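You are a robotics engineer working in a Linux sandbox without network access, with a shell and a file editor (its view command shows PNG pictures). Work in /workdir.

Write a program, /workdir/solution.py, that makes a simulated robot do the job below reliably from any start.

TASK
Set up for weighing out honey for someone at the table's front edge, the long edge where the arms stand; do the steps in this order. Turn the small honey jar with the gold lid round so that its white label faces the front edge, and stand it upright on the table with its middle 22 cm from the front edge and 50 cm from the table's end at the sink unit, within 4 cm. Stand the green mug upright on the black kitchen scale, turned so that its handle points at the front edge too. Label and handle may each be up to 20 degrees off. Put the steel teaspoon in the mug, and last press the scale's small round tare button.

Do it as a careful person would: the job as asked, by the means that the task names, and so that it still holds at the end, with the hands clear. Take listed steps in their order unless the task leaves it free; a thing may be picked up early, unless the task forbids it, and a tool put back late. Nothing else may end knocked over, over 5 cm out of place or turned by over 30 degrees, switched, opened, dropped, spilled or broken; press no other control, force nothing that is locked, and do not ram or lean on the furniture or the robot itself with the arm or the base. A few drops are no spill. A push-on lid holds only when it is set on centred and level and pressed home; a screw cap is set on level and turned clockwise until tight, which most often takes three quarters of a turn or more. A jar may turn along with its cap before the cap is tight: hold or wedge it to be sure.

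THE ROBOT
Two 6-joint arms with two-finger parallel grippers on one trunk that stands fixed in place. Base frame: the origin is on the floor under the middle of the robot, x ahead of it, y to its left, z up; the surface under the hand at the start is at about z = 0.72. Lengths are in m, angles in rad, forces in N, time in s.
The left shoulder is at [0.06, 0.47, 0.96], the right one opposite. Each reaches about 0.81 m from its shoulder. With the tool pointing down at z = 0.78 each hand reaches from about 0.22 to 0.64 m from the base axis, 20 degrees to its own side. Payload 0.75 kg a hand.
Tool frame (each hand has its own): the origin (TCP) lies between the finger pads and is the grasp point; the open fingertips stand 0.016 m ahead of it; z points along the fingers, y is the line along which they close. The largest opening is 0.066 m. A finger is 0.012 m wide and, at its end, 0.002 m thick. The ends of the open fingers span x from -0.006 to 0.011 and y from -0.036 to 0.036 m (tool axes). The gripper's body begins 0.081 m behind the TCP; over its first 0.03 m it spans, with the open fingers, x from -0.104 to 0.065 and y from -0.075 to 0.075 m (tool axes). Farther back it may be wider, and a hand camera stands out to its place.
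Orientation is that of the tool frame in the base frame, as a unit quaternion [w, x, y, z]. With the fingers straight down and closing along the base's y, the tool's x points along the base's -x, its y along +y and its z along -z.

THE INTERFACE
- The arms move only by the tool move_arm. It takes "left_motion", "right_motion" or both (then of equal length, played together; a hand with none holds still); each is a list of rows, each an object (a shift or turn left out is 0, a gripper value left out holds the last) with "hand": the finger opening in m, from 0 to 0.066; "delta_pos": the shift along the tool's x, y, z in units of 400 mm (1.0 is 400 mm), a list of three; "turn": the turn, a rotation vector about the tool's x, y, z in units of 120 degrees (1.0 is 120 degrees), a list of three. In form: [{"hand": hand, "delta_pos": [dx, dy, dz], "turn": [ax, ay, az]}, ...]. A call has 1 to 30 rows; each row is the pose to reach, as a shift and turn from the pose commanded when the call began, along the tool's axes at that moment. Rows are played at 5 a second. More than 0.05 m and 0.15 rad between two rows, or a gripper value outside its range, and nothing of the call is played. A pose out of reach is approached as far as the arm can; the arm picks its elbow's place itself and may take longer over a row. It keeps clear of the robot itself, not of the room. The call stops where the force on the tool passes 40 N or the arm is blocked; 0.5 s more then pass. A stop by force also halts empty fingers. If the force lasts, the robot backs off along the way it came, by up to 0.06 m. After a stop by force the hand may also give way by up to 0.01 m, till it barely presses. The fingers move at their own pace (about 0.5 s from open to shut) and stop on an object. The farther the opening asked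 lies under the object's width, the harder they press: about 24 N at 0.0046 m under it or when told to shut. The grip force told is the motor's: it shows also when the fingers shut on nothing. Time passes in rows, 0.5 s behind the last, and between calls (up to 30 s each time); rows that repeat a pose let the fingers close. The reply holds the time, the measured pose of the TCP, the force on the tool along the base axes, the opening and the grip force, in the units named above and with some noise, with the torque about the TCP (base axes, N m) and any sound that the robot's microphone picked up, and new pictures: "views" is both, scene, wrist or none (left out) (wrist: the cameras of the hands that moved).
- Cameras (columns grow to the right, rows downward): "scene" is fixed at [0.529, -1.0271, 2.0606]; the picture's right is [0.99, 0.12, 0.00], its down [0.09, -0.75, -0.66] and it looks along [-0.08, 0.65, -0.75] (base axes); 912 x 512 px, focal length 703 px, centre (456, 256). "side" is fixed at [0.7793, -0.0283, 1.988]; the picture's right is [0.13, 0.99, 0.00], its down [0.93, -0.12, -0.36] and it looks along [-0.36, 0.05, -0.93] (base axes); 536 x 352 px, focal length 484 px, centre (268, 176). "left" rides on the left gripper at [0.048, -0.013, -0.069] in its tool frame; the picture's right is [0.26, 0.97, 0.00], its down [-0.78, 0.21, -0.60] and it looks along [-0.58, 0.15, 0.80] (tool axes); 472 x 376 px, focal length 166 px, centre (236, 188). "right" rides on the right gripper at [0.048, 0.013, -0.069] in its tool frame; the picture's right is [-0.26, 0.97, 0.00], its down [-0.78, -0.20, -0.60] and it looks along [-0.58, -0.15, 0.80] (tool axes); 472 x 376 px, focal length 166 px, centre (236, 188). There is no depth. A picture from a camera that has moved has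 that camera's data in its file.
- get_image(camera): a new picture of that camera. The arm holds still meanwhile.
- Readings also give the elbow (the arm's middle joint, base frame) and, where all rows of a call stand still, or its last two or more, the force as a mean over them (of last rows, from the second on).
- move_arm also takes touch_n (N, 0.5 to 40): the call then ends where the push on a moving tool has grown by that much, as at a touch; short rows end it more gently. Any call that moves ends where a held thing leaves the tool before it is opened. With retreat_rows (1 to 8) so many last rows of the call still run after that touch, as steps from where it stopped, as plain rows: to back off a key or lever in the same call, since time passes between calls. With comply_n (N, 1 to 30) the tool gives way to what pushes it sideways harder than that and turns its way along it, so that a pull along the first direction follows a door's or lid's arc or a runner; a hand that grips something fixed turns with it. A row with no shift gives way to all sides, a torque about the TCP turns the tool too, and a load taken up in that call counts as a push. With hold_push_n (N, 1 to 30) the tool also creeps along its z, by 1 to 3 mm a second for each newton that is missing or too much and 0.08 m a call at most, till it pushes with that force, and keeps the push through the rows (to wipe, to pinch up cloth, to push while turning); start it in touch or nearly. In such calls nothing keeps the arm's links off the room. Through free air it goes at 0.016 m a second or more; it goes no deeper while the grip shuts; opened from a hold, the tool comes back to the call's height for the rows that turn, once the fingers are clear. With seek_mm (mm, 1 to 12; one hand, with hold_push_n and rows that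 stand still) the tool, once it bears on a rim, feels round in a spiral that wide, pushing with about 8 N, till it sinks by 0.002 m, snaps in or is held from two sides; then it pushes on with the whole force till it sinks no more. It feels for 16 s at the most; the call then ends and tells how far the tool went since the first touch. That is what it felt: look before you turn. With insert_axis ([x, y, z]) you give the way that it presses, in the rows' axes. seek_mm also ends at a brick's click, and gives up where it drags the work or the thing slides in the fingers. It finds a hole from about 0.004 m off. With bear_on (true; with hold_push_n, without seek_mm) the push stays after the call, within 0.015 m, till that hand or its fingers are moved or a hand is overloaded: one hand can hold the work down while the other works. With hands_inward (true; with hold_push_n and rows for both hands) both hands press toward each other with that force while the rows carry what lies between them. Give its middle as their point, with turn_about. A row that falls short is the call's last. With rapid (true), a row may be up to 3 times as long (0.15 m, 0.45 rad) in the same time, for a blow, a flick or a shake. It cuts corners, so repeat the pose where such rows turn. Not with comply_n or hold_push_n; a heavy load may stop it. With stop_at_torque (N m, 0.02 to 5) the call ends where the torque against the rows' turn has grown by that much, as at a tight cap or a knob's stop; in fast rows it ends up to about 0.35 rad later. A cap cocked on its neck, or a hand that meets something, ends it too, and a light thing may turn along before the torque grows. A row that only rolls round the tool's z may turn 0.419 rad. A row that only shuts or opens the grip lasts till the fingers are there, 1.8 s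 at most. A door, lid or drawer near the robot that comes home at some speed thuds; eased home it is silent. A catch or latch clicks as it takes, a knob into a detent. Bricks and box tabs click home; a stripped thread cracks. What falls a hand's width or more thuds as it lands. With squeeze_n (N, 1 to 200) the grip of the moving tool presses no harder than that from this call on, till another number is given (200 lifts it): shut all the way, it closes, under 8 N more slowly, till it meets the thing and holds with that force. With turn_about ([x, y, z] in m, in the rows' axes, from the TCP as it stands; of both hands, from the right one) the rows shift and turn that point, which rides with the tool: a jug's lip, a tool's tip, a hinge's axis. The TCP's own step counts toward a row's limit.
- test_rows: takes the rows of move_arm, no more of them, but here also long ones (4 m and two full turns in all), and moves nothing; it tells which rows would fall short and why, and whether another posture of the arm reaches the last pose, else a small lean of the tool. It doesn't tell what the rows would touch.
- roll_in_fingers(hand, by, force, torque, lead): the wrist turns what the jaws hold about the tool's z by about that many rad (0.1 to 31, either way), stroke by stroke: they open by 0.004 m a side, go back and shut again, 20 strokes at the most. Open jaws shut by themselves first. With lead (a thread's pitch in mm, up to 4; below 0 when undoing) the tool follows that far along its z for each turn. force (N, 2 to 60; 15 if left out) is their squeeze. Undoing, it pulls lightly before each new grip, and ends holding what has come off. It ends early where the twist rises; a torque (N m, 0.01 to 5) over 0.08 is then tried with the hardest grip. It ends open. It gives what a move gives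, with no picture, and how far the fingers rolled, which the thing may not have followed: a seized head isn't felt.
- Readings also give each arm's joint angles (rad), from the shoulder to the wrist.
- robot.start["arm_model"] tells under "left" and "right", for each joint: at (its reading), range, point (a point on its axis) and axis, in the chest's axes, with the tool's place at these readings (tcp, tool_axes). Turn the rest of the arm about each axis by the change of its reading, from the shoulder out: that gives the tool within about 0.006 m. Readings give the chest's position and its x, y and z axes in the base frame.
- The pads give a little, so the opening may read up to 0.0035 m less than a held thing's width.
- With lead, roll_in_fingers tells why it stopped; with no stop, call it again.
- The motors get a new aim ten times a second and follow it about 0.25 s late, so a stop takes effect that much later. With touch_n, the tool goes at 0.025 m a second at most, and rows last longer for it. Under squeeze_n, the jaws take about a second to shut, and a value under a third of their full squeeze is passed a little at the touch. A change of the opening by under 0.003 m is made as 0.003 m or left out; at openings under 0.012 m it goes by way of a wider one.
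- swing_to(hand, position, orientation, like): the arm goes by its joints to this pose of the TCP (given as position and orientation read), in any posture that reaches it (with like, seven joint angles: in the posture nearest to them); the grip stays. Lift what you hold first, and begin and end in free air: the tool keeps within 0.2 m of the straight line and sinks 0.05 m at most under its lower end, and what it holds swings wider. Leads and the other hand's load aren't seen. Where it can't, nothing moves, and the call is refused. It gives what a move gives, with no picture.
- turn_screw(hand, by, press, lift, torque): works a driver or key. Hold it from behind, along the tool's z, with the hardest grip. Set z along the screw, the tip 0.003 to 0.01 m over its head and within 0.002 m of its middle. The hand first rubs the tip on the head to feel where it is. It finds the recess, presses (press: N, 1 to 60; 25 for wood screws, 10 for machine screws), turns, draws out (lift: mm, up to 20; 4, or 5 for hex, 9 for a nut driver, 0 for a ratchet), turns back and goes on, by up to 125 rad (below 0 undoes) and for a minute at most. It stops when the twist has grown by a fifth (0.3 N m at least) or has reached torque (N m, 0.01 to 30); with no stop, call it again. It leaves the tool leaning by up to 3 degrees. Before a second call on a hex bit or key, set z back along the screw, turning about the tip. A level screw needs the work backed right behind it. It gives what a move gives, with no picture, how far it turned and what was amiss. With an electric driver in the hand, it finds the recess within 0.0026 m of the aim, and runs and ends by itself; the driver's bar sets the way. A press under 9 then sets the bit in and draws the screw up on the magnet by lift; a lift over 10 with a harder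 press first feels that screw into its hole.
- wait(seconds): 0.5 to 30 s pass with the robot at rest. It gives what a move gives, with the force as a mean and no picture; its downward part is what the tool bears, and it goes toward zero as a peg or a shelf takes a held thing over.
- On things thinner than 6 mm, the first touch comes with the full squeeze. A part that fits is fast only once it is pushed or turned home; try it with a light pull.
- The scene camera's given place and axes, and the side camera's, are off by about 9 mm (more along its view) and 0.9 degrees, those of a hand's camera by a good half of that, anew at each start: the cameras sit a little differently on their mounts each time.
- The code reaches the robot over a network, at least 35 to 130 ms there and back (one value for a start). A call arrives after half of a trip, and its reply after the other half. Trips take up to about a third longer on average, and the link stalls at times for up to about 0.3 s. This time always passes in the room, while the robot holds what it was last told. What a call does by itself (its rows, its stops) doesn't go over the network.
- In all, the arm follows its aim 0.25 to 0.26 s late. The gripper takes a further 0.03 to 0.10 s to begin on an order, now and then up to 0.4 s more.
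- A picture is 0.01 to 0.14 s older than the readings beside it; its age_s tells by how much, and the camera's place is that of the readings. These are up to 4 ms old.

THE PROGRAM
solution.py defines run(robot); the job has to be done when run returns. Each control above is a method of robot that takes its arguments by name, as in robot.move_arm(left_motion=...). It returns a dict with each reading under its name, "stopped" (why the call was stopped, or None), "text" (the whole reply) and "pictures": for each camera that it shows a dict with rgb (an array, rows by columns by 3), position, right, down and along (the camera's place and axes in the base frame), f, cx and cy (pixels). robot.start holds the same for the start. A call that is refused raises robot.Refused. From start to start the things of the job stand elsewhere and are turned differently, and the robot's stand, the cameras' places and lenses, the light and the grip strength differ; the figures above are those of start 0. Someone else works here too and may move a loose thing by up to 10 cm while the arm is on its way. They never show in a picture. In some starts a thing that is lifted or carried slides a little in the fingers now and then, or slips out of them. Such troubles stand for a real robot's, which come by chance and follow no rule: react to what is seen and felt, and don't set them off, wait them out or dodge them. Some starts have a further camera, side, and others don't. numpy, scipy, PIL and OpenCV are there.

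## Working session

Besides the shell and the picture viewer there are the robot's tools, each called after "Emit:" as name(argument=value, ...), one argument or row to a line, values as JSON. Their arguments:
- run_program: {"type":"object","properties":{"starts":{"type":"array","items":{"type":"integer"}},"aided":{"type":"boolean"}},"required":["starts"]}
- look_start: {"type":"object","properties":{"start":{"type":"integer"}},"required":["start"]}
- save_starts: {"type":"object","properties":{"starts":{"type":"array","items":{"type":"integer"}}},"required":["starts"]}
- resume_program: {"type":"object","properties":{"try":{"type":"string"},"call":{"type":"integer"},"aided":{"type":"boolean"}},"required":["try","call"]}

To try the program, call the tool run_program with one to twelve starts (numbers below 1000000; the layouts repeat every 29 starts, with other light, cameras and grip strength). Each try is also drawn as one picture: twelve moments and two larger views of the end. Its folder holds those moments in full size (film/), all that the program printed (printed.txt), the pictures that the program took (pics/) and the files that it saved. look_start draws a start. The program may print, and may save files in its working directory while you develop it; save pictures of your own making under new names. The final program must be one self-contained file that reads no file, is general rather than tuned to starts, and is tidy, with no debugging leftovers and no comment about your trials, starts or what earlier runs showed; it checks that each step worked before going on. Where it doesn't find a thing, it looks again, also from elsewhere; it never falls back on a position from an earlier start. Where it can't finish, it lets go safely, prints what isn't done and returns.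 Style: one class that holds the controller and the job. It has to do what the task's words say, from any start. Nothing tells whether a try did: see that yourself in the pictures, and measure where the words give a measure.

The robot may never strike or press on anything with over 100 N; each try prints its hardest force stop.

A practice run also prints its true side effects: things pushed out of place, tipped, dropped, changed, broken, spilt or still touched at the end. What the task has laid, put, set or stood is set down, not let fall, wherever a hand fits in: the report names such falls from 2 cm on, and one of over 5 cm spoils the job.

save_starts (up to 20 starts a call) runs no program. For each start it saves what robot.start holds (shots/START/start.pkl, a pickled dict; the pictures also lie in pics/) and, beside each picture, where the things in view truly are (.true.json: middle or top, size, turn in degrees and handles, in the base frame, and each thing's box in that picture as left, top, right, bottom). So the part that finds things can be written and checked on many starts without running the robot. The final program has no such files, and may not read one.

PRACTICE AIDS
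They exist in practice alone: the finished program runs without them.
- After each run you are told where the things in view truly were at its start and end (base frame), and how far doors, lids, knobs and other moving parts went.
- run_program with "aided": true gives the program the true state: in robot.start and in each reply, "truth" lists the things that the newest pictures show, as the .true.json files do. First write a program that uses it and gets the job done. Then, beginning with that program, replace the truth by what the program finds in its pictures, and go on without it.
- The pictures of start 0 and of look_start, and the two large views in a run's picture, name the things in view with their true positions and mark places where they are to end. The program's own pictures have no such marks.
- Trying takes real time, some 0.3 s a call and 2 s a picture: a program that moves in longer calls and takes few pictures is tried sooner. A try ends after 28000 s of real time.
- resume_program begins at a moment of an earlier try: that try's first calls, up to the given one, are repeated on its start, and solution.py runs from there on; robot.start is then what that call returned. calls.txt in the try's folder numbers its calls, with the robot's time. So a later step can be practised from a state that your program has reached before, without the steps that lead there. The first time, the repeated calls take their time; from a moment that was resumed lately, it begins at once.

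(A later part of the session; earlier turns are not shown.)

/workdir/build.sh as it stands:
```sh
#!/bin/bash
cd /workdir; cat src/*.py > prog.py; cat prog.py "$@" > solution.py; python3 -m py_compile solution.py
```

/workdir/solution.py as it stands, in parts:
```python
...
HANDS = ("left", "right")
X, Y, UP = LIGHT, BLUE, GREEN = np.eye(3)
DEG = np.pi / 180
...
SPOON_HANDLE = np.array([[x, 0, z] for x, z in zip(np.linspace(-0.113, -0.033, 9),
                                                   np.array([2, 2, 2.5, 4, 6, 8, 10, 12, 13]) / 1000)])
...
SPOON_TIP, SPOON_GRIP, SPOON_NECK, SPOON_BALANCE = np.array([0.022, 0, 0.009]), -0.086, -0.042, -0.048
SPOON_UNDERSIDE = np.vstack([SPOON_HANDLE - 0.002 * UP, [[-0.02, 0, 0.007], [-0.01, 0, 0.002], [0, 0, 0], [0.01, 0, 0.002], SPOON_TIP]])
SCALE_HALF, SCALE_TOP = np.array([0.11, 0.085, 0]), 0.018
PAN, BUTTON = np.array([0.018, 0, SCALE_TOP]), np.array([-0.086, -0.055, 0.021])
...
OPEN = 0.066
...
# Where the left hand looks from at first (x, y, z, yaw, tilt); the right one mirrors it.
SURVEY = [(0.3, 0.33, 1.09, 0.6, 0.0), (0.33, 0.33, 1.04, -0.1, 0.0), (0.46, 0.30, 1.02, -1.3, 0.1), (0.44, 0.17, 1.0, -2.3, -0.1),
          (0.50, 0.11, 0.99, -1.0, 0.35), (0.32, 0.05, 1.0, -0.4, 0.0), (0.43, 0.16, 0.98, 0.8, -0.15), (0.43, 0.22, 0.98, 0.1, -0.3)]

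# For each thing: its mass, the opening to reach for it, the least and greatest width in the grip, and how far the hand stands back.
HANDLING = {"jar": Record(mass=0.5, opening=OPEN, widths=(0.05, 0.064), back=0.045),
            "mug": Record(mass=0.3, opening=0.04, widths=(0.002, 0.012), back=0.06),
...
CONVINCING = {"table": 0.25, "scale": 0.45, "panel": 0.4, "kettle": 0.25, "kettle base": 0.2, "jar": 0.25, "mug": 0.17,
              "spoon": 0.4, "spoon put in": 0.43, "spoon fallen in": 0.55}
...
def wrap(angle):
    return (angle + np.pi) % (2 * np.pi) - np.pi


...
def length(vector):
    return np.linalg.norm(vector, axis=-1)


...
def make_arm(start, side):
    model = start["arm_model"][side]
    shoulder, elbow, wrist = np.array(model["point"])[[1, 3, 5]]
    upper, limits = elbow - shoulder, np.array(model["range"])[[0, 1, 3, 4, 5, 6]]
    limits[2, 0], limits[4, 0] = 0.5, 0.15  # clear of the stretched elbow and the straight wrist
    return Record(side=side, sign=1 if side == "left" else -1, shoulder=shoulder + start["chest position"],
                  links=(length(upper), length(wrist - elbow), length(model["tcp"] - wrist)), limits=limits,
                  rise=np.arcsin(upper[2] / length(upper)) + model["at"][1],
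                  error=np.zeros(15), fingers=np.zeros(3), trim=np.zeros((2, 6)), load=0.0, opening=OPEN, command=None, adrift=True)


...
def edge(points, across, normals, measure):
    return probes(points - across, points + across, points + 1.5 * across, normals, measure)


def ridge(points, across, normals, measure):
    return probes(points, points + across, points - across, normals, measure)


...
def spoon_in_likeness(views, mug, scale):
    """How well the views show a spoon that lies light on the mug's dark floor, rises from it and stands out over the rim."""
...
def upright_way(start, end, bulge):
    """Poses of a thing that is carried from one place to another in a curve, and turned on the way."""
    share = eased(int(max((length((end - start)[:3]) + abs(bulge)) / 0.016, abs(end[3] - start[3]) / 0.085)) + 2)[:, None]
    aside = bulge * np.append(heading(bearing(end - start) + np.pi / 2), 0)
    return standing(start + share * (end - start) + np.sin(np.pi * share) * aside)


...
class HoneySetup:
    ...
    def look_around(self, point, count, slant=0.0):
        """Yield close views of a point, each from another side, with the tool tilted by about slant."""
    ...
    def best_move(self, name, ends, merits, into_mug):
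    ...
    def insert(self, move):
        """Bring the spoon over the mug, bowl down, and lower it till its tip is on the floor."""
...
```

```bash
cd /workdir && sed -n 1,330p src/f_control.py
```

```text
class HoneySetup:
    """The controller of both arms and the job. A step that doesn't go as planned raises RuntimeError."""

    def __init__(self, robot):
        self.robot, self.reading = robot, robot.start
        self.arms = {side: make_arm(robot.start, side) for side in HANDS}
        self.errors = {name: self.arms[name].error if name in HANDS else np.zeros(6)
                       for name in robot.start["pictures"]}
        self.wood = dict.fromkeys(self.errors, 128)
        self.places = {"robot": np.zeros(4)}
        self.unsure = set(LOOSE)
        self.moved, self.failed_grips, self.sightings = [], [], []
        self.survey_turns = cycle((0, 0.4, -0.4))
        self.making_room = self.tared = self.lenient = False

    def persist(self, tries, action, *arguments):
        """Do something, and after a trouble do it again."""
        for _ in range(tries - 1):
            try:
                return action(*arguments)
            except RuntimeError as trouble:
                print(f"Trying again: {trouble}")
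        return action(*arguments)

    # ------------------------------------------------------------ moving an arm

    def read_pose(self, arm):
        w, x, y, z = self.reading[arm.side + "_orientation"]
        return pose(Rotation.from_quat([x, y, z, w]).as_matrix(), self.reading[arm.side + "_position"])

    def joints(self, arm):
        return inverse(arm, self.read_pose(arm))

    def tool(self, arm):
        return true_pose(arm, self.joints(arm))

    def width(self, arm):
        return self.reading[arm.side + "_grip_width"]

    def at_rest(self, arm):
        """The command in the middle of the friction, under which the arm neither creeps nor presses."""
        return self.joints(arm) + friction(arm, self.joints(arm), 0)

    def anchor(self, arm):
        """Rows are steps from the last command, so that has to be known: set it outright, in free air."""
        command = self.at_rest(arm)
        target = forward(arm, command)[0]
        x, y, z, w = Rotation.from_matrix(target[:3, :3]).as_quat()
        arm.command, arm.adrift = self.joints(arm), False
        try:
            self.reading = self.robot.swing_to(hand=arm.side, position=target[:3, 3].tolist(), orientation=[w, x, y, z],
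                                               like=self.reading[arm.side + "_joint angles"])
        except self.robot.Refused:
            return
        arm.command = self.joints(arm) if self.reading["stopped"] else command

    def send(self, arm, commands):
        """Play joint commands as rows, split where they lie too far apart."""
        if arm.adrift:
            self.anchor(arm)
        steps = [arm.command]
        for command in commands:
            step = np.linalg.inv(forward(arm, steps[-1])[0]) @ forward(arm, command)[0]
            parts = int(max(length(step[:3, 3]) / 0.044, length(rotation_vector(step)) / 0.135)) + 1
            steps += list(np.linspace(steps[-1], command, parts + 1)[1:])
        for chunk in np.array_split(np.array(steps[1:]), (len(steps) - 2) // 22 + 1):
            moves = np.linalg.inv(forward(arm, arm.command)[0]) @ forward(arm, chunk)[0]
            rows = [{"hand": arm.opening, "delta_pos": (move[:3, 3] / 0.4).tolist(),
                     "turn": (rotation_vector(move) / (120 * DEG)).tolist()} for move in moves]
            try:
                self.reading = self.robot.move_arm(**{arm.side + "_motion": rows})
            except self.robot.Refused as refusal:
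                raise RuntimeError(refusal) from None
            arm.command = chunk[-1]
            if self.reading["stopped"]:
                arm.adrift = True
                raise RuntimeError(self.reading["stopped"])

    def follow(self, arm, path, in_air=True):
        """Go along a path of joint readings, each joint's command leading by its friction, and learn that lead."""
        lead, commands = np.zeros(6), []
        if in_air:
            path = in_stairs(arm, np.vstack([self.joints(arm), path]))
        for joints, step in zip(path, np.diff(np.vstack([self.joints(arm), path]), axis=0)):
            lead = np.clip(lead + step / 0.0015, -1, 1)
            commands.append(joints + friction(arm, joints, lead))
        self.send(arm, commands)
        short, most = np.clip(path[-1] - self.joints(arm), -0.012, 0.012), 0.015 + 0.04 * arm.load
        arm.trim = np.clip(arm.trim + 0.6 * short * [lead == -1, lead == 1], -most, most)

    def line(self, arm, target, step=0.012, tolerance=None):
        """Move the tool straight to a pose; with a tolerance, go on till it is that near."""
        path = joints_for(arm, straight(self.tool(arm), target, step))
        if not playable(arm, path, min(slack(arm, self.joints(arm)), 0) - 0.03):
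            raise RuntimeError("out of reach")
        self.follow(arm, path)
        for _ in range(4 if tolerance else 0):
            if length(self.miss(arm, target)) > tolerance:
                self.follow(arm, path[-1:])

    def miss(self, arm, target):
        """Where the fingertips are, in the axes of the pose that they should have."""
        return carry(np.linalg.inv(target) @ self.tool(arm), [TIP])[0] - TIP

    def lower(self, arm, depth, push=PUSH):
        """Go down in small steps till the hand stands still and pushes that hard, by depth at most. True if something clicked."""
        start = self.tool(arm)
        path = joints_for(arm, shifted(start, -np.arange(0, depth + 0.016, 0.002)[:, None] * UP))
        lead = friction(arm, path[0], np.clip((path[-1] - path[0]) / 0.008, -1, 1))
        depths, clicked = [], False
        for joints in path:
            self.send(arm, [joints + lead])
            depths.append(start[2, 3] - self.tool(arm)[2, 3])
            clicked |= "click" in self.reading["text"]
            stands = len(depths) > 3 and depths[-1] - depths[-3] < 0.0012
            if self.reading[arm.side + "_force"][2] > push + (0 if stands else 7) or depths[-1] > depth:
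                break
        return clicked

    def relax(self, arm):
        self.send(arm, [self.at_rest(arm)])

    def set_opening(self, arm, opening):
        self.relax(arm)
        arm.opening = opening
        self.send(arm, [arm.command] * 5)

    def travel(self, arm, goal, load=None):
        """Go to these joint readings on the lowest way that stays well clear of everything."""
        for other in self.arms.values():
            if other is not arm and length(self.joints(other) - self.home(other)) > 0.2 and length(goal - self.home(arm)) > 0:
                self.travel(other, self.home(other))
        here = self.joints(arm)
        opening = max(arm.opening, self.width(arm))
        wanted = min(0.02 if load else 0.03, room(self.places, arm, np.array([here, goal]), opening, load=load).min() - 0.003)
        ways = [joint_path([here, bent(arm, here, -first), bent(arm, goal, -second), goal])
                for first, second in product(np.arange(0, 0.61, 0.05 if load else 0.15), repeat=2)]
        best, most = None, -np.inf
        for path in sorted(ways, key=lambda path: np.percentile(forward(arm, path)[0][:, 2, 3], [50, 100]) @ [1, 3]):
            least = room(self.places, arm, path, opening, load=load).min()
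            if slack(arm, path).min() > min(0, slack(arm, here) - 0.01) and least > most:
                best, most = path, least
            if most >= wanted:
                break
        if most < min(wanted, 0.01):
            raise RuntimeError("no free way")
        self.follow(arm, best)

    def home(self, arm):
        return joints_for(arm, tool_pose(np.array([0.26, 0.45 * arm.sign, 1.07]), -0.9 * arm.sign, 0.0))

    def park(self):
        for arm in self.arms.values():
            if length(self.joints(arm) - self.home(arm)) > 0.2:
                self.persist(3, self.travel, arm, self.home(arm))

    # ------------------------------------------------------------ looking

    def snap(self, name):
        """A new picture as a view."""
        arm = self.arms.get(name)
        if arm:
            self.relax(arm)
        picture = self.robot.get_image(camera=name)["pictures"][name]
        axes = Rotation.from_matrix(np.transpose([picture["right"], picture["down"], picture["along"]])).as_matrix()
        view = Record(name=name, arm=arm, rgb=np.uint8(picture["rgb"]), f=picture["f"],
                      centre=np.array([picture["cx"], picture["cy"]]) - 0.5, mount=pose(axes, picture["position"]))
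        if arm:
            view.joints, view.opening = self.joints(arm), self.width(arm)
            view.mount = np.linalg.inv(self.read_pose(arm)) @ view.mount
        self.prepare(view)
        return view

    def prepare(self, view):
        view.pose = camera_pose(view, self.errors[view.name])
        view.layers = colour_layers(view, self.wood[view.name])

    def survey(self):
        """Views of the whole table, from both hands and from the fixed cameras; the next survey takes other ones."""
        views, turn = [], next(self.survey_turns)
        for arm in self.arms.values():
            arm.opening = OPEN
            for x, y, z, yaw, tilt in SURVEY:
                joints = joints_for(arm, tool_pose(np.array([x, y * arm.sign, z]), (yaw + turn) * arm.sign, tilt))
                if slack(arm, joints) > 0:
                    self.persist(3, self.travel, arm, joints)
                    views.append(self.snap(arm.side))
        self.park()
        return views + [self.snap(name) for name in self.errors if name not in HANDS]

    def calibrate(self, views):
        """Find the errors of arms and cameras. True if both hands are well tied in."""
        by_camera = {name: [view for view in views if view.name == name] for name in self.errors}
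        outlines = {}
        for side, arm in self.arms.items():
            outlines[side] = find_fingers(by_camera[side])
            arm.error[12:] = least_squares(
                lambda shift: finger_misfit(by_camera[side][0], outlines[side], np.append(arm.error[:12], shift)),
                np.zeros(3), loss="soft_l1", x_scale=0.001).x
        for step, search, only_wood in ((0.004, 22, False), (0.004, 8, False), (0.0015, 12, True), (0.0015, 4, True)):
            self.wood = {name: wood_colour(own) for name, own in by_camera.items()}
            for view in views:
                self.prepare(view)
            matches = adjust_cameras(views, self.errors, outlines, step, search, only_wood)
        for side, arm in self.arms.items():
            arm.fingers = least_squares(lambda shift: finger_misfit(by_camera[side][0], outlines[side], arm.error, shift),
                                        np.zeros(3), loss="soft_l1", x_scale=0.001).x
        for view in views:
            self.prepare(view)
        return all(matches[side] > 300 and len(outlines[side][0]) > 40 for side in HANDS)

    def lie(self, name):
        """The pose of a thing at its place."""
        return resting(name, self.places[name][None], self.places["scale"])[0]

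    def apart_from(self, view, name):
        """The view with a thing blanked out."""
        return without(view, carry(standing(self.places[name]), body_points(name))) if name in self.places else view

    def search(self, name, views, near, span):
        scale = self.places.get("scale")
        if name == "spoon" and scale is not None:
            views = [self.apart_from(showing_steel(view, scale), "mug") for view in views]
        return locate(views, name, near[:2], np.broadcast_to(span, 2), scale)

    def spot(self, name, views, near=None, span=0.13):
        """A thing's place if the views show it well, near a place or anywhere; else None."""
        if near is None:
            near, span = ((0.25, -0.4), (0.1, 0.3)) if name == "table" else ((0.52, 0.05), (0.28, 0.62))
        found = self.search(name, views, near, span)
        return found if found.score > CONVINCING[name] else None

    def look_around(self, point, count, slant=0.0):
        """Yield close views of a point, each from another side, with the tool tilted by about slant."""
        yaw, tilt, distance = spread(np.arange(-180, 180, 15) * DEG, np.arange(-10, 41, 10) * DEG, [0.13, 0.18]).T
        tools = tool_pose(point, yaw, tilt) @ ahead(-distance[:, None])
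        merits = -2 * np.abs(tilt - slant) - 3 * distance
        for _ in range(count):
            options = []
            for arm in self.arms.values():
                joints = joints_for(arm, tools)
                free = (slack(arm, joints) > 0.08) & (room(self.places, arm, joints, OPEN) > 0.035)
                merit = np.where(free, merits - 0.12 * length(joints - self.joints(arm)) - 3 * stretch(joints), -np.inf)
                merit -= 0.5 * (length(self.joints(arm) - self.home(arm)) < 0.2)
                options.append((merit.max(), merit.argmax(), arm, joints))
            merit, best, arm, joints = max(options, key=lambda option: option[0])
            if merit == -np.inf:
                return
            arm.opening = OPEN
            self.persist(3, self.travel, arm, joints[best])
            yield self.snap(arm.side)
            merits = merits - np.maximum(np.cos(1.6 * np.minimum(np.abs(wrap(yaw - yaw[best])), 1)), 0)

    def find(self, name):
        """Measure a thing's place anew from nearby, after a survey if need be. Gives the close views that show it."""
        self.unsure.add(name)
        for surveyed in (False, True):
            if surveyed:
                self.note(self.survey(), [name])
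            views, expected = [], self.places[name]
            for view in self.look_around(expected[:3] + 0.06 * UP * (name != "spoon"), 4, 28 * DEG * (name == "jar")):
                views.append(view)
                found = self.spot(name, views, expected) if len(views) > 1 else None
                if found and found.seen > 0.5 and found.doubt < 12 * DEG:
                    self.places[name] = found.place
                    self.unsure.discard(name)
                    return views
        return []

    def note(self, views, names):
        """Note the places of those things that a survey shows."""
        for name in names:
            found = self.spot(name, views)
            if found:
                self.places[name] = found.place

    def find_all(self):
        """Calibrate and find everything, from more sides if need be."""
        views, calibrated = [], False
        for _ in range(3):
            newest = self.survey()
            views += newest
            calibrated = self.calibrate(views)
            self.note(newest, FIXED + LOOSE)
            if calibrated and all(name in self.places for name in FIXED + LOOSE):
                break
        missing = [name for name in ("table", *LOOSE) if name not in self.places]
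        if missing or not calibrated:
            raise RuntimeError(f"the {missing[0]} is not to be seen" if missing else "the cameras don't agree")
        self.places["sink unit"] = self.places["table"]
        self.unsure.clear()

    def suspect(self, name, place):
        """A thing seems to be at another place: have it found anew, unless that very sighting has been checked before."""
        if not any(other == name and length((seen - place)[:2]) < 0.015 for other, seen in self.sightings):
            self.sightings.append((name, place))
            self.unsure.add(name)
            raise RuntimeError(f"the {name} is not where it was")

    def glance(self, busy=None):
        """Look with the cameras that are at rest whether anything was moved."""
        views = [self.snap(name) for name in self.errors if not busy or name != busy.arm.side]
        for name in LOOSE:
            if name in self.places and name not in self.unsure and (not busy or name != busy.name):
                here, best = (self.search(name, views, self.places[name], span) for span in (0.005, 0.13))
                if best.score > max(0.6 * CONVINCING[name], here.score + 0.15) and length((best.place - here.place)[:2]) > 0.015:
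                    self.suspect(name, best.place)

    # ------------------------------------------------------------ planning a move

    def goals(self, name):
        """Poses in which a thing may end, and their costs."""
        if name == "spoon":
            return spoon_in_mug(self.places["mug"])
        offsets = spread(*[np.arange(-2, 3) * (0.011 if name == "jar" else 0.008)] * 2, [0], [0])
        offsets = offsets[length(offsets) < 0.02]
        return standing(self.goal(name) + offsets), 25 * length(offsets)

    def goal(self, name):
        table = self.places["table"]
        middle = carry(standing(table), [JAR_GOAL]) if name == "jar" else carry(standing(self.places["scale"]), [PAN])
        return np.append(middle[0], table[3] + np.pi)

    def free_around(self, name, frames):
        """How near a thing at these poses would be to the others, and to where the jar is to stand."""
        points = carry(frames, body_points(name)) + 0.001 * UP
        return np.min([distance_to(SOLIDS[other], place, points).min(-1) for other, place in
                       [*self.places.items(), ("jar", self.goal("jar"))] if other not in (name, "table")], 0)
```

```bash
cd /workdir && sed -n 330,700p src/f_control.py; sed -n 78,90p src/d_find.py
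```

```text
                       [*self.places.items(), ("jar", self.goal("jar"))] if other not in (name, "table")], 0)

    def merits(self, arm, name, frames, lift=0.04):
        """For each pose of a thing and each grip: up to 1 with room and reach to spare, and -inf if it can't be done."""
        tools = frames[:, None] @ grips(name)[0]
        joints = joints_for(arm, np.stack([tools, tools @ ahead(-HANDLING[name].back), shifted(tools, lift * UP)]))
        reach = np.where(np.abs(joints - joints[0]).max((0, -1)) < 1, slack(arm, joints).min(0), 0)
        space = np.zeros_like(reach)
        others = {other: place for other, place in self.places.items() if other != name}
        space[reach > 0.03] = room(others, arm, joints[:2, reach > 0.03], HANDLING[name].opening, ("table", "scale")).min(0)
        merit = (np.minimum(reach / 0.3, 1) + np.minimum(space / 0.03, 1)) / 2 - 1.2 * stretch(joints[0])
        return np.where((reach > 0.03) & (space > 0.008), merit, -np.inf)

    def carry_way(self, arm, name, grip, start, end, least_room=0.012):
        """The lowest free way on which a thing gets from a place to a pose upright; or None.

        What is too heavy for the shoulder so far out is slid along the table.
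        """
        turn, handling = wrap(bearing(end[:3, 0]) - start[3]), HANDLING[name]
        lifts = (LIFT, 0.035, 0.0 if name == "jar" and start[2] == end[2, 3] else 0.05)
        for lift, bulge, turn in product(lifts, (0, 0.04, -0.04, 0.08, -0.08), (turn, turn - 2 * np.pi * np.sign(turn))):
            height = max(start[2], end[2, 3]) + lift
            frames = upright_way(np.array([*start[:2], height, start[3]]), np.array([*end[:2, 3], height, start[3] + turn]), bulge)
            path = joints_for(arm, frames @ grip)
            if (playable(arm, path) and (lift == 0 or can_lift(arm, path, handling.mass)) and room(
                    self.places, arm, path, handling.opening, load=Record(name=name, grip=grip)).min() > least_room):
                return Record(path=path, slides=lift == 0)
        return None

    def grip_costs(self, arm, name):
        """A grip costs more where it is like one that has failed."""
        tools, costs = grips(name)
        for failed in self.failed_grips:
            if failed.name == name:
                change = np.linalg.inv(failed.grip) @ tools
                costs += 0.3 * np.exp(-(length(rotation_vector(change)) / 0.45) ** 2) * (failed.arm is arm)
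                costs += 0.3 * np.exp(-(length(change[:, :3, 3]) / 0.025) ** 2)
        return costs

    def plan(self, name, aside):
        """The best next move of a thing: to its goal, or else to a free place from which the goal can be reached.

        A move aside ends at such a place in any case, and well clear of the other things.
        """
        costs = {side: self.grip_costs(arm, name) for side, arm in self.arms.items()}
        goals, goal_costs = self.goals(name)
        if name == "jar":
            goal_costs = goal_costs + np.where(self.free_around(name, goals) > 0.008, 0, np.inf)
        taking = {side: self.merits(arm, name, self.lie(name)[None])[0] - costs[side] for side, arm in self.arms.items()}
        ending = {side: self.merits(arm, name, goals, INSERT if name == "spoon" else 0.04) - goal_costs[:, None]
                  for side, arm in self.arms.items()}
        move = None if aside else self.best_move(name, goals, {side: taking[side] + ending[side] for side in HANDS}, name == "spoon")
        if move and move.merit > 0.9:
            return move
        spots = carry(standing(self.places["table"]), spread(np.arange(0.1, 0.33, 0.055), np.arange(0.11, 0.8, 0.06), [0]))
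        spots = np.vstack([spots, [*self.places[name][:2], TABLE], self.goal("jar")[:3]])
        places = np.array([np.append(spot, yaw) for spot in spots for yaw in np.arange(-180, 180, 30) * DEG])
        stages = standing(places[length(wrap(places - self.places[name]) * [1, 1, 1, 0.05]) > 0.02])
        stages = stages[self.free_around(name, stages) > 0.03]
        there = {side: np.vstack([self.merits(arm, name, part) for part in np.array_split(stages, 20)])
                 for side, arm in self.arms.items()}
        onward = np.max([(there[side] - costs[side] + (0 if aside else ending[side].max(0))).max(1) for side in HANDS], 0)
        if move:
            onward[onward < move.merit + 0.3] = -np.inf
        onward += 20 * aside * np.minimum(self.free_around(name, stages), 0.13)
        onward -= length(stages[:, :3, 3] - self.places[name][:3]) + length(stages[:, :3, 3] - goals[0, :3, 3])
        staged = self.best_move(name, stages, {side: (taking[side] + there[side] + onward[:, None]) / 2 - 0.3 for side in HANDS}, False)
        return max(filter(None, (move, staged)), key=lambda each: each.merit, default=None)

    def best_move(self, name, ends, merits, into_mug):
        merits = np.array([merits[side] for side in HANDS])
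        merits[np.argsort(np.argsort(-merits, 1), 1) >= 8] = -np.inf  # only the best few ends for each grip
        tools = grips(name)[0]
        for index in np.argsort(-merits, axis=None)[:240]:
            side, end, grip = np.unravel_index(index, merits.shape)
            arm = self.arms[HANDS[side]]
            if merits.flat[index] > -np.inf and (
                    into_mug or self.carry_way(arm, name, tools[grip], self.places[name], ends[end])):
                return Record(name=name, arm=arm, grip=tools[grip], end=ends[end], merit=merits.flat[index], into_mug=into_mug)
        return None

    # ------------------------------------------------------------ making a move

    def take(self, move):
        """Look at the thing from just before the grip, reach for it and shut the fingers on it."""
        name, arm, handling = move.name, move.arm, HANDLING[move.name]
        place = self.places[name]
        arm.opening = OPEN
        self.persist(3, self.travel, arm, joints_for(arm, self.lie(name) @ move.grip @ ahead(-handling.back)))
        self.glance(move)
        found = self.search(name, [self.snap(arm.side)], place, 0.03)
        off = found.place - place
        if found.score < CONVINCING[name] or length(off[:2]) > 0.012 or name != "jar" and abs(wrap(off[3])) > 15 * DEG + found.doubt:
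            self.suspect(name, found.place)
        else:
            place += off * [1, 1, 0, name == "spoon"]
        target = self.lie(name) @ move.grip
        self.failed_grips.append(move)
        arm.opening = handling.opening
        self.line(arm, target @ ahead(-0.022), 0.008, 0.0015)
        if name == "spoon":
            self.line(arm, shifted(target, 0.008 * UP), 0.005, 0.002)
            self.lower(arm, 0.018)
        else:
            self.line(arm, target, 0.005, 0.002)
        if length(target[:2 if name == "spoon" else 3, :3] @ self.miss(arm, target)) > 0.006:
            raise RuntimeError(f"the fingers don't get to the {name}")
        self.persist(2, self.set_opening, arm, 0.0)
        self.check_grip(move)
        self.failed_grips.pop()
        arm.load = handling.mass

    def holds(self, move):
        least, most = HANDLING[move.name].widths
        return move.arm.opening == 0 and least <= self.width(move.arm) <= most

    def check_grip(self, move):
        if not self.holds(move):
            raise RuntimeError(f"the {move.name} is not in the grip")

    def set_down(self, move, end):
        """Carry the thing low and upright, and lower it till it stands."""
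        name, arm = move.name, move.arm
        held = self.tool(arm) @ np.linalg.inv(move.grip)
        start = np.array([*held[:2, 3], self.places[name][2], bearing(held[:3, 0])])
        way = self.carry_way(arm, name, move.grip, start, end) or self.carry_way(arm, name, move.grip, start, end, 0.004)
        if not way:
            raise RuntimeError("no free way")
        if way.slides:
            arm.load *= 0.2
            self.follow(arm, way.path, False)
        else:
            self.line(arm, true_pose(arm, way.path[0]), 0.007, 0.005)
            self.check_grip(move)
            self.follow(arm, way.path)
            self.check_grip(move)
            if end[2, 3] > TABLE:
                self.glance(move)
            self.line(arm, shifted(end, 0.014 * UP) @ move.grip, 0.006, 0.004)
        self.places[name] = np.append(end[:3, 3], bearing(end[:3, 0]))
        self.lower(arm, 0.022)

    def insert(self, move):
        """Bring the spoon over the mug, bowl down, and lower it till its tip is on the floor."""
        arm = move.arm
        self.line(arm, shifted(self.tool(arm), 0.035 * UP), 0.007)
        self.check_grip(move)
        self.travel(arm, joints_for(arm, shifted(move.end, INSERT * UP) @ move.grip), move)
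        self.check_grip(move)
        self.glance(move)
        self.line(arm, shifted(move.end, 0.03 * UP) @ move.grip, 0.008, 0.003)
        self.line(arm, move.end @ move.grip, 0.005, 0.003)
        self.check_grip(move)
        self.places["spoon"] = self.places["mug"] * [1, 1, 1, 0]

    def give_back(self, move):
        """After a trouble, set down what is still in the grip: where it came from, or else right here."""
        arm, place = move.arm, self.places[move.name]
        if not self.holds(move):
            place[:2] = (self.tool(arm) @ np.linalg.inv(move.grip))[:2, 3]
            return
        try:
            if move.into_mug:
                self.travel(arm, joints_for(arm, shifted(standing(place), 0.035 * UP) @ move.grip), move)
            self.set_down(move, self.lie(move.name))
        except RuntimeError:
            if self.holds(move):
                self.lower(arm, 0.2)

    def let_go(self, move):
        arm, handling = move.arm, HANDLING[move.name]
        arm.load, arm.trim = 0.0, np.zeros((2, 6))
        if self.width(arm) > 0.0007:
            self.persist(4, self.set_opening, arm, handling.opening)
        try:
            self.persist(3, self.line, arm, self.tool(arm) @ ahead(-handling.back), 0.007)
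        except RuntimeError:
            self.follow(arm, joint_path([self.joints(arm), bent(arm, self.joints(arm), -0.15)]))

    def make(self, move):
        """Make a move, or as much of it as works, and end with the hand free."""
        try:
            self.take(move)
            if move.into_mug:
                self.insert(move)
            else:
                self.set_down(move, move.end)
        except RuntimeError:
            if move.arm.load:
                self.give_back(move)
            raise
        finally:
            self.unsure.add(move.name)
            self.let_go(move)

    # ------------------------------------------------------------ the job

    def look_again(self):
        """Find anew what may have moved. Only the spoon may stay hidden for now."""
        for name in LOOSE:
            if name in self.unsure and not (name == "spoon" and self.spoon_is_in_mug()):
                if not self.find(name) and name != "spoon":
                    raise RuntimeError(f"the {name} is not to be seen")

    def spoon_is_in_mug(self):
        """Look into the mug if the spoon was last near it; from more sides before saying no."""
        if not self.near_spoon("mug"):
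            return False
        self.places["spoon in mug"] = self.places["mug"]
        views, mug, scale = self.find("mug"), self.places["mug"], self.places["scale"]
        least = CONVINCING["spoon put in" if length((mug - self.places["spoon"])[:2]) < 0.015 else "spoon fallen in"]
        if any(spoon_in_likeness(each, mug, scale) > least for each in (views, self.look_around(mug[:3] + 0.06 * UP, 3, 10 * DEG))):
            self.unsure.discard("spoon")
            del self.places["spoon"]
            return True
        del self.places["spoon in mug"]
        return False

    def near_spoon(self, name):
        return length((self.places[name] - self.places["spoon"])[:2]) < 0.2

    def is_done(self, step):
        """Jar and mug are held to about half of what is allowed, as long as they are easy to put right."""
        if step == "tare":
            return self.tared
        if step in self.unsure:
            return False
        if step == "spoon":
            return "spoon in mug" in self.places
        off = self.places[step] - self.goal(step)
        far, turned = (0.032, 18 * DEG) if self.lenient or self.is_done("spoon") else (0.025, 9 * DEG)
        return length(off[:3]) < far and abs(wrap(off[3])) < turned

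    def undone(self):
        return [step for step in STEPS if not self.is_done(step)]

    def options(self, name):
        """Which things may be moved next for a step, and whether aside, in the order of choice.

        A spoon that is hidden, hemmed in or in the way is got into the open; mug and jar make room for that.
        """
        if "spoon" not in self.places:
            return [(name, False)]
        clearing = [("spoon", True)] + [(other, True) for other in ("mug", "jar")
                                        if self.is_done(other) and self.near_spoon(other) and self.moved.count(other) < 5]
        if name == "spoon":
            return [(name, False)] + clearing
        in_the_way = self.free_around("spoon", self.lie("spoon")[None])[0] < 0.02
        return (clearing if in_the_way or self.making_room else []) + [(name, False)]

    def advance(self, name):
        """Make the next move for a step: the first good one, or else the best."""
        moves = []
        for other, aside in self.options(name):
            if other not in self.unsure and not any(move.merit > 0.4 for move in moves):
                moves += filter(None, [self.plan(other, aside)])
        if not moves:
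            self.lenient = True
            raise RuntimeError(f"the {name} is not to be seen" if name in self.unsure else f"no way to move the {name}")
        move = max(moves, key=lambda each: each.merit)
        self.tared = False
        self.make(move)
        self.moved.append(move.name)
        self.making_room = move.name not in (name, "spoon")

    def way_to_button(self):
        """The arm and the turn of its tool that press the tare button with the most room."""
        yaw, tilt = spread(np.arange(-180, 180, 15) * DEG, np.array([-20, -10, 0, 10, 20, 30]) * DEG).T
        tools = tool_pose(carry(standing(self.places["scale"]), [BUTTON])[0], yaw, tilt)
        options = []
        for arm in self.arms.values():
            joints = joints_for(arm, np.stack([tools, shifted(tools, 0.05 * UP)]))
            space = np.minimum(room(self.places, arm, joints[0], 0, ("scale", "table")), room(self.places, arm, joints[1], OPEN))
            merit = np.minimum(slack(arm, joints).min(0) / 0.3, 1) + np.minimum(space / 0.03, 1) * 2 - np.abs(tilt)
            merit[(slack(arm, joints).min(0) < 0.03) | (space < 0.005)] = -np.inf
            options.append((merit.max(), arm, tools[merit.argmax()]))
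        merit, arm, tool = max(options, key=lambda option: option[0])
        if merit == -np.inf:
            raise RuntimeError("no room at the tare button")
        return arm, tool

    def tare(self):
        """Press the button with shut fingers, harder each time, till the display shows zero."""
        arm, tool = self.way_to_button()
        for push in (14, 22, 30):
            arm.opening = OPEN
            self.travel(arm, joints_for(arm, shifted(tool, 0.05 * UP)))
            panel = self.spot("panel", [self.snap(arm.side)], self.places["scale"], 0.012)
            if not panel:
                self.unsure.add("scale")
                raise RuntimeError("the tare button is not where it was")
            target = shifted(tool, carry(standing(panel.place), [BUTTON])[0] - carry(tool, [TIP])[0])
            self.set_opening(arm, 0.0)
            self.line(arm, shifted(target, 0.025 * UP), 0.008, 0.0015)
            self.line(arm, shifted(target, 0.01 * UP), 0.005, 0.0015)
            try:
                clicked = self.lower(arm, 0.018, push)
            finally:
                self.line(arm, shifted(target, 0.05 * UP), 0.008)
            self.set_opening(arm, OPEN)
            zero = shows_zero(self.apart_from(self.snap(arm.side), "mug"), panel.place)
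            if zero or zero is None and clicked:
                self.tared = True
                return
        raise RuntimeError("the scale doesn't show zero")

    def go_on(self):
        """Look again, and work on the first step that is not done. True once a last look finds all in order."""
        self.look_again()
        step = next(iter(self.undone()), None)
        if step == "tare":
            self.tare()
        elif step:
            self.advance(step)
        else:
            self.park()
            self.glance()
        return not step

    def do(self):
        try:
            self.find_all()
            for _ in range(20):
                if self.persist(8, self.go_on):
                    return
            raise RuntimeError("too many moves")
        except RuntimeError as trouble:
            print(f"Giving up: {trouble}. Not done: {'; '.join(STEPS[step] for step in self.undone()) or 'the last look'}.")
        with suppress(RuntimeError):
            self.park()


def run(robot):
    HoneySetup(robot).do()


def spoon_shape(gap):
    """From the middle of the bowl, with the handle toward -x."""
    out = circle(10)
    bowl = 0.01 * UP
    return (ridge(bowl, 0.027 * circle(8)[:4], UP, 2 * BLUE),
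            np.vstack([ridge(SPOON_HANDLE, (0.005 + gap) * Y, UP, 3 * BLUE), edge(SPOON_HANDLE[0] - 0.005 * X, -2 * gap * X, UP, 3 * BLUE),
                       edge(bowl + out * [0.021, 0.0135, 0], 1.5 * gap * out, UP, 3 * BLUE)[out[:, 0] > -0.9]]))


# The shape of each thing, and the step of the search for it.
SHAPES = {"table": (table_shape, 0.012), "scale": (scale_shape, 0.012), "panel": (panel_shape, 0.004),
```

```bash
cd /workdir && cp solution.py /tmp/before.py && cat > /tmp/wrap.py <<'EOF'
import sys
sys.path.insert(0,'/workdir')
def sub(stem,a,b):
    p=f'/workdir/src/{stem}.py'; s=open(p).read(); assert s.count(a)==1,(stem,a,s.count(a)); open(p,'w').write(s.replace(a,b))
sub('a_head','SPOON_UNDERSIDE = np.vstack([SPOON_HANDLE - 0.002 * UP, [[-0.02, 0, 0.007], [-0.01, 0, 0.002], [0, 0, 0], [0.01, 0, 0.002], SPOON_TIP]])',
 'SPOON_UNDERSIDE = np.vstack([SPOON_HANDLE - 0.002 * UP,\n                             [[-0.02, 0, 0.007], [-0.01, 0, 0.002], [0, 0, 0], [0.01, 0, 0.002], SPOON_TIP]])')
sub('a_head','''SURVEY = [(0.3, 0.33, 1.09, 0.6, 0.0), (0.33, 0.33, 1.04, -0.1, 0.0), (0.46, 0.30, 1.02, -1.3, 0.1), (0.44, 0.17, 1.0, -2.3, -0.1),
          (0.50, 0.11, 0.99, -1.0, 0.35), (0.32, 0.05, 1.0, -0.4, 0.0), (0.43, 0.16, 0.98, 0.8, -0.15), (0.43, 0.22, 0.98, 0.1, -0.3)]''',
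'''SURVEY = [(0.3, 0.33, 1.09, 0.6, 0.0), (0.33, 0.33, 1.04, -0.1, 0.0), (0.46, 0.30, 1.02, -1.3, 0.1),
          (0.44, 0.17, 1.0, -2.3, -0.1), (0.50, 0.11, 0.99, -1.0, 0.35), (0.32, 0.05, 1.0, -0.4, 0.0),
          (0.43, 0.16, 0.98, 0.8, -0.15), (0.43, 0.22, 0.98, 0.1, -0.3)]''')
sub('a_head','# For each thing: its mass, the opening to reach for it, the least and greatest width in the grip, and how far the hand stands back.',
 '# For each thing: its mass, the opening to reach for it, the least and greatest width in the grip,\n# and how far the hand stands back before and after.')
sub('b_geometry','error=np.zeros(15), fingers=np.zeros(3), trim=np.zeros((2, 6)), load=0.0, opening=OPEN, command=None, adrift=True)',
 'error=np.zeros(15), fingers=np.zeros(3), trim=np.zeros((2, 6)),\n                  load=0.0, opening=OPEN, command=None, adrift=True)')
sub('d_find','np.vstack([ridge(SPOON_HANDLE, (0.005 + gap) * Y, UP, 3 * BLUE), edge(SPOON_HANDLE[0] - 0.005 * X, -2 * gap * X, UP, 3 * BLUE),',
 'np.vstack([ridge(SPOON_HANDLE, (0.005 + gap) * Y, UP, 3 * BLUE),\n                       edge(SPOON_HANDLE[0] - 0.005 * X, -2 * gap * X, UP, 3 * BLUE),')
sub('f_control','frames = upright_way(np.array([*start[:2], height, start[3]]), np.array([*end[:2, 3], height, start[3] + turn]), bulge)',
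 'frames = upright_way(np.array([*start[:2], height, start[3]]),\n                                 np.array([*end[:2, 3], height, start[3] + turn]), bulge)')
sub('f_control','move = None if aside else self.best_move(name, goals, {side: taking[side] + ending[side] for side in HANDS}, name == "spoon")',
 'move = None if aside else self.best_move(\n            name, goals, {side: taking[side] + ending[side] for side in HANDS}, name == "spoon")')
sub('f_control','staged = self.best_move(name, stages, {side: (taking[side] + there[side] + onward[:, None]) / 2 - 0.3 for side in HANDS}, False)',
 'staged = self.best_move(\n            name, stages, {side: (taking[side] + there[side] + onward[:, None]) / 2 - 0.3 for side in HANDS}, False)')
sub('f_control','if found.score < CONVINCING[name] or length(off[:2]) > 0.012 or name != "jar" and abs(wrap(off[3])) > 15 * DEG + found.doubt:',
 'if (found.score < CONVINCING[name] or length(off[:2]) > 0.012\n                or name != "jar" and abs(wrap(off[3])) > 15 * DEG + found.doubt):')
sub('f_control','if any(spoon_in_likeness(each, mug, scale) > least for each in (views, self.look_around(mug[:3] + 0.06 * UP, 3, 10 * DEG))):',
 'if any(spoon_in_likeness(each, mug, scale) > least\n               for each in (views, self.look_around(mug[:3] + 0.06 * UP, 3, 10 * DEG))):')
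EOF
python3 /tmp/wrap.py && ./build.sh && python3 - <<'EOF'
import ast
a=ast.dump(ast.parse(open('/tmp/before.py').read())); b=ast.dump(ast.parse(open('/workdir/solution.py').read()))
print("same AST:",a==b)
EOF
awk 'length>130' solution.py | wc -l; md5sum solution.py; grep -n -E "open\(|pickle|truth|import os|savez|imwrite|DEV" solution.py; python3 -m pyflakes solution.py 2>&1 | head; cp solution.py final_candidate_1.py
```

```text
same AST: True
0
380c4b02956c668915a1fff27015b631  solution.py
python3.13: No module named pyflakes
```

Emit:
run_program(
  starts=[29,30,31,32,33,34],
  aided=false,
)

```text
start 29: the program ran to its end; ended at 395 s after 216 calls; force stops 0; side effects: none; picture: runs/027_start29/film.png
truly, at the start (base frame, m): honey jar middle [0.585, 0.06, 0.768], turned -52.0 degrees; pale worktable top top [0.578, 0.36, 0.72], turned -90.0 degrees; mug middle [0.489, -0.248, 0.767], turned -18.0 degrees; kitchen scale pan top [0.418, -0.05, 0.738], turned -90.0 degrees; teaspoon middle [0.367, 0.281, 0.727], turned 44.0 degrees; kitchen scale tare button middle [0.314, -0.105, 0.739], slid to -0.0 (shut 0.0, open 0.002); lid middle [0.585, 0.06, 0.812], turned -52.0 degrees; kitchen scale middle [0.4, -0.05, 0.729], turned -90.0 degrees; kettle switch middle [0.522, 0.498, 0.937], turned to 0.0 degrees (shut 0.0, open 14.0)
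truly, at the end (base frame, m): honey jar middle [0.428, 0.129, 0.768], turned -88.0 degrees; pale worktable top top [0.578, 0.36, 0.72], turned -90.0 degrees; mug middle [0.403, -0.05, 0.785], turned -180.0 degrees; kitchen scale pan top [0.418, -0.05, 0.738], turned -90.0 degrees; teaspoon middle [0.426, -0.071, 0.809], turned 110.0 degrees; kitchen scale tare button middle [0.314, -0.105, 0.739], slid to -0.0 (shut 0.0, open 0.002); kettle switch middle [0.522, 0.498, 0.937], turned to 0.0 degrees (shut 0.0, open 14.0); sponge middle [0.45, -0.72, 0.926]; kettle lid middle [0.609, 0.559, 0.926], turned to -0.0 degrees (shut 0.0, open 78.0); electric kettle middle [0.58, 0.539, 0.829], turned -145.0 degrees; lid middle [0.428, 0.129, 0.812], turned -88.0 degrees
truly, parts that move: kitchen scale tare button slides from 0 (shut) to 2 (open) mm: -0 at the start, -0 to 2 on the way, -0 at the end; kettle switch turns from 0 (shut) to 14 (open) degrees: 0 at the start, 0 to 0 on the way, 0 at the end; kettle lid turns from 0 (shut) to 78 (open) degrees: -0 at the start, -0 to -0 on the way, -0 at the end; top left sink unit drawer slides from 0 (shut) to 475 (open) mm: 0 at the start, 0 to 0 on the way, 0 at the end

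start 30: the program ran to its end; ended at 394 s after 215 calls; force stops 0; side effects: none; picture: runs/027_start30/film.png
truly, at the start (base frame, m): honey jar middle [0.511, 0.126, 0.768], turned 101.0 degrees; pale worktable top top [0.578, 0.36, 0.72], turned -90.0 degrees; mug middle [0.465, -0.239, 0.767], turned 94.0 degrees; kitchen scale pan top [0.418, -0.05, 0.738], turned -90.0 degrees; teaspoon middle [0.396, 0.286, 0.727], turned -176.0 degrees; kitchen scale tare button middle [0.314, -0.105, 0.739], slid to -0.0 (shut 0.0, open 0.002); kettle switch middle [0.522, 0.498, 0.937], turned to 0.0 degrees (shut 0.0, open 14.0); kitchen scale middle [0.4, -0.05, 0.729], turned -90.0 degrees; kettle lid middle [0.609, 0.559, 0.926], turned to -0.0 degrees (shut 0.0, open 78.0); lid middle [0.511, 0.126, 0.812], turned 101.0 degrees; electric kettle middle [0.58, 0.539, 0.829], turned -145.0 degrees; tear strip middle [0.671, -0.151, 0.725], turned -90.0 degrees; tear strip middle [0.672, -0.25, 0.725], turned -90.0 degrees; drink sachet middle [0.712, -0.15, 0.725], turned -90.0 degrees; drink sachet middle [0.713, -0.25, 0.725], turned -90.0 degrees
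truly, at the end (base frame, m): honey jar middle [0.427, 0.127, 0.768], turned -91.0 degrees; pale worktable top top [0.578, 0.36, 0.72], turned -90.0 degrees; mug middle [0.402, -0.048, 0.785], turned -180.0 degrees; kitchen scale pan top [0.418, -0.05, 0.738], turned -90.0 degrees; teaspoon middle [0.415, -0.068, 0.808], turned 74.0 degrees; kitchen scale tare button middle [0.314, -0.105, 0.739], slid to -0.0 (shut 0.0, open 0.002); kettle switch middle [0.522, 0.498, 0.937], turned to 0.0 degrees (shut 0.0, open 14.0); sponge middle [0.45, -0.72, 0.926]; kettle lid middle [0.609, 0.559, 0.926], turned to -0.0 degrees (shut 0.0, open 78.0); electric kettle middle [0.58, 0.539, 0.829], turned -145.0 degrees
truly, parts that move: kitchen scale tare button slides from 0 (shut) to 2 (open) mm: -0 at the start, -0 to 2 on the way, -0 at the end; kettle switch turns from 0 (shut) to 14 (open) degrees: 0 at the start, 0 to 0 on the way, 0 at the end; kettle lid turns from 0 (shut) to 78 (open) degrees: -0 at the start, -0 to -0 on the way, -0 at the end; top left sink unit drawer slides from 0 (shut) to 475 (open) mm: 0 at the start, 0 to 0 on the way, 0 at the end; second left sink unit drawer slides from 0 (shut) to 475 (open) mm: 0 at the start, 0 to 0 on the way, 0 at the end

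start 31: the program ran to its end; ended at 425 s after 245 calls; force stops 0; side effects: none; picture: runs/027_start31/film.png
truly, at the start (base frame, m): honey jar middle [0.513, 0.198, 0.768], turned -31.0 degrees; pale worktable top top [0.578, 0.41, 0.72], turned -90.0 degrees; mug middle [0.488, -0.17, 0.767], turned 0.0 degrees; kitchen scale pan top [0.418, 0.0, 0.738], turned -90.0 degrees; teaspoon middle [0.446, 0.353, 0.727], turned 57.0 degrees; kitchen scale tare button middle [0.314, -0.055, 0.739], slid to -0.0 (shut 0.0, open 0.002); kitchen scale middle [0.4, 0.0, 0.729], turned -90.0 degrees; lid middle [0.513, 0.198, 0.812], turned -31.0 degrees; tear strip middle [0.671, -0.101, 0.725], turned -90.0 degrees; tear strip middle [0.672, -0.2, 0.725], turned -90.0 degrees
truly, at the end (base frame, m): honey jar middle [0.423, 0.175, 0.768], turned -91.0 degrees; pale worktable top top [0.578, 0.41, 0.72], turned -90.0 degrees; mug middle [0.401, 0.001, 0.785], turned 178.0 degrees; kitchen scale pan top [0.418, 0.0, 0.738], turned -90.0 degrees; teaspoon middle [0.421, -0.021, 0.809], turned 97.0 degrees; kitchen scale tare button middle [0.314, -0.055, 0.739], slid to -0.0 (shut 0.0, open 0.002); kettle switch middle [0.522, 0.548, 0.937], turned to 0.0 degrees (shut 0.0, open 14.0); sponge middle [0.45, -0.67, 0.926]; lid middle [0.423, 0.175, 0.812], turned -91.0 degrees; kettle lid middle [0.609, 0.609, 0.926], turned to -0.0 degrees (shut 0.0, open 78.0); top left sink unit drawer middle [0.581, -0.554, 0.789], slid to 0.0 (shut 0.0, open 0.475)
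truly, parts that move: kitchen scale tare button slides from 0 (shut) to 2 (open) mm: -0 at the start, -0 to 2 on the way, -0 at the end; top left sink unit drawer slides from 0 (shut) to 475 (open) mm: 0 at the start, 0 to 0 on the way, 0 at the end; kettle switch turns from 0 (shut) to 14 (open) degrees: 0 at the start, 0 to 0 on the way, 0 at the end; kettle lid turns from 0 (shut) to 78 (open) degrees: -0 at the start, -0 to -0 on the way, -0 at the end
Trying again: the jar is not where it was

start 32: the program ran to its end; ended at 409 s after 221 calls; force stops 0; side effects: none; picture: runs/027_start32/film.png
truly, at the start (base frame, m): honey jar middle [0.571, 0.091, 0.768], turned 152.0 degrees; pale worktable top top [0.628, 0.31, 0.72], turned -90.0 degrees; mug middle [0.532, -0.367, 0.767], turned -142.0 degrees; kitchen scale pan top [0.468, -0.1, 0.738], turned -90.0 degrees; teaspoon middle [0.466, 0.258, 0.727], turned -6.0 degrees; kitchen scale tare button middle [0.364, -0.155, 0.739], slid to -0.0 (shut 0.0, open 0.002); lid middle [0.571, 0.091, 0.812], turned 152.0 degrees; kitchen scale middle [0.45, -0.1, 0.729], turned -90.0 degrees; kettle switch middle [0.572, 0.448, 0.937], turned to 0.0 degrees (shut 0.0, open 14.0)
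truly, at the end (base frame, m): honey jar middle [0.471, 0.076, 0.768], turned -89.0 degrees; pale worktable top top [0.628, 0.31, 0.72], turned -90.0 degrees; mug middle [0.453, -0.097, 0.785], turned -179.0 degrees; kitchen scale pan top [0.468, -0.1, 0.738], turned -90.0 degrees; teaspoon middle [0.477, -0.122, 0.811], turned 108.0 degrees; kitchen scale tare button middle [0.364, -0.155, 0.739], slid to -0.0 (shut 0.0, open 0.002); kettle switch middle [0.572, 0.448, 0.937], turned to 0.0 degrees (shut 0.0, open 14.0); sponge middle [0.5, -0.77, 0.926]; kettle lid middle [0.659, 0.509, 0.926], turned to -0.0 degrees (shut 0.0, open 78.0)
truly, parts that move: kitchen scale tare button slides from 0 (shut) to 2 (open) mm: -0 at the start, -0 to 2 on the way, -0 at the end; kettle switch turns from 0 (shut) to 14 (open) degrees: 0 at the start, 0 to 0 on the way, 0 at the end; kettle lid turns from 0 (shut) to 78 (open) degrees: -0 at the start, -0 to -0 on the way, -0 at the end; top left sink unit drawer slides from 0 (shut) to 475 (open) mm: 0 at the start, 0 to 0 on the way, 0 at the end; second left sink unit drawer slides from 0 (shut) to 475 (open) mm: 0 at the start, 0 to 0 on the way, 0 at the end

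start 33: the program ran to its end; ended at 388 s after 213 calls; force stops 0; side effects: none; picture: runs/027_start33/film.png
truly, at the start (base frame, m): honey jar middle [0.531, 0.15, 0.768], turned 11.0 degrees; pale worktable top top [0.578, 0.36, 0.72], turned -90.0 degrees; mug middle [0.474, -0.271, 0.767], turned -104.0 degrees; kitchen scale pan top [0.418, -0.05, 0.738], turned -90.0 degrees; teaspoon middle [0.374, 0.257, 0.727], turned -83.0 degrees; kitchen scale tare button middle [0.314, -0.105, 0.739], slid to -0.0 (shut 0.0, open 0.002); lid middle [0.531, 0.15, 0.812], turned 11.0 degrees; kitchen scale middle [0.4, -0.05, 0.729], turned -90.0 degrees; kettle switch middle [0.522, 0.498, 0.937], turned to 0.0 degrees (shut 0.0, open 14.0); kettle base middle [0.68, 0.22, 0.732], turned -90.0 degrees
truly, at the end (base frame, m): honey jar middle [0.423, 0.129, 0.768], turned -88.0 degrees; pale worktable top top [0.578, 0.36, 0.72], turned -90.0 degrees; mug middle [0.405, -0.049, 0.785], turned 177.0 degrees; kitchen scale pan top [0.418, -0.05, 0.738], turned -90.0 degrees; teaspoon middle [0.418, -0.08, 0.814], turned 100.0 degrees; kitchen scale tare button middle [0.314, -0.105, 0.739], slid to -0.0 (shut 0.0, open 0.002); kettle switch middle [0.522, 0.498, 0.937], turned to 0.0 degrees (shut 0.0, open 14.0); sponge middle [0.45, -0.72, 0.926]; kettle lid middle [0.609, 0.559, 0.926], turned to -0.0 degrees (shut 0.0, open 78.0); electric kettle middle [0.58, 0.539, 0.829], turned -145.0 degrees
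truly, parts that move: kitchen scale tare button slides from 0 (shut) to 2 (open) mm: -0 at the start, -0 to 2 on the way, -0 at the end; kettle switch turns from 0 (shut) to 14 (open) degrees: 0 at the start, 0 to 0 on the way, 0 at the end; kettle lid turns from 0 (shut) to 78 (open) degrees: -0 at the start, -0 to -0 on the way, -0 at the end; top left sink unit drawer slides from 0 (shut) to 475 (open) mm: 0 at the start, 0 to 0 on the way, 0 at the end

start 34: the program ran to its end; ended at 423 s after 237 calls; force stops 0; side effects: none; picture: runs/027_start34/film.png
truly, at the start (base frame, m): honey jar middle [0.584, 0.051, 0.768], turned -58.0 degrees; pale worktable top top [0.578, 0.36, 0.72], turned -90.0 degrees; mug middle [0.466, -0.271, 0.767], turned 45.0 degrees; kitchen scale pan top [0.418, -0.05, 0.738], turned -90.0 degrees; teaspoon middle [0.397, 0.282, 0.727], turned -142.0 degrees; kitchen scale tare button middle [0.314, -0.105, 0.739], slid to -0.0 (shut 0.0, open 0.002); lid middle [0.584, 0.051, 0.812], turned -58.0 degrees; kitchen scale middle [0.4, -0.05, 0.729], turned -90.0 degrees; kettle switch middle [0.522, 0.498, 0.937], turned to 0.0 degrees (shut 0.0, open 14.0); tear strip middle [0.671, -0.151, 0.725], turned -90.0 degrees; tear strip middle [0.672, -0.25, 0.725], turned -90.0 degrees
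truly, at the end (base frame, m): honey jar middle [0.427, 0.129, 0.768], turned -91.0 degrees; pale worktable top top [0.578, 0.36, 0.72], turned -90.0 degrees; mug middle [0.404, -0.052, 0.785], turned -178.0 degrees; kitchen scale pan top [0.418, -0.05, 0.738], turned -90.0 degrees; teaspoon middle [0.423, -0.075, 0.81], turned 93.0 degrees; kitchen scale tare button middle [0.314, -0.105, 0.739], slid to -0.0 (shut 0.0, open 0.002); kettle switch middle [0.522, 0.498, 0.937], turned to 0.0 degrees (shut 0.0, open 14.0); sponge middle [0.45, -0.72, 0.926]; kettle lid middle [0.609, 0.559, 0.926], turned to -0.0 degrees (shut 0.0, open 78.0); electric kettle middle [0.58, 0.539, 0.829], turned -145.0 degrees; lid middle [0.427, 0.129, 0.812], turned -91.0 degrees
truly, parts that move: kitchen scale tare button slides from 0 (shut) to 2 (open) mm: -0 at the start, -0 to 2 on the way, -0 at the end; kettle switch turns from 0 (shut) to 14 (open) degrees: 0 at the start, 0 to 0 on the way, 0 at the end; kettle lid turns from 0 (shut) to 78 (open) degrees: -0 at the start, -0 to -0 on the way, -0 at the end; top left sink unit drawer slides from 0 (shut) to 475 (open) mm: 0 at the start, 0 to 0 on the way, 0 at the end; second left sink unit drawer slides from 0 (shut) to 475 (open) mm: 0 at the start, 0 to 0 on the way, 0 at the end
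Trying again: the mug is not where it was
```

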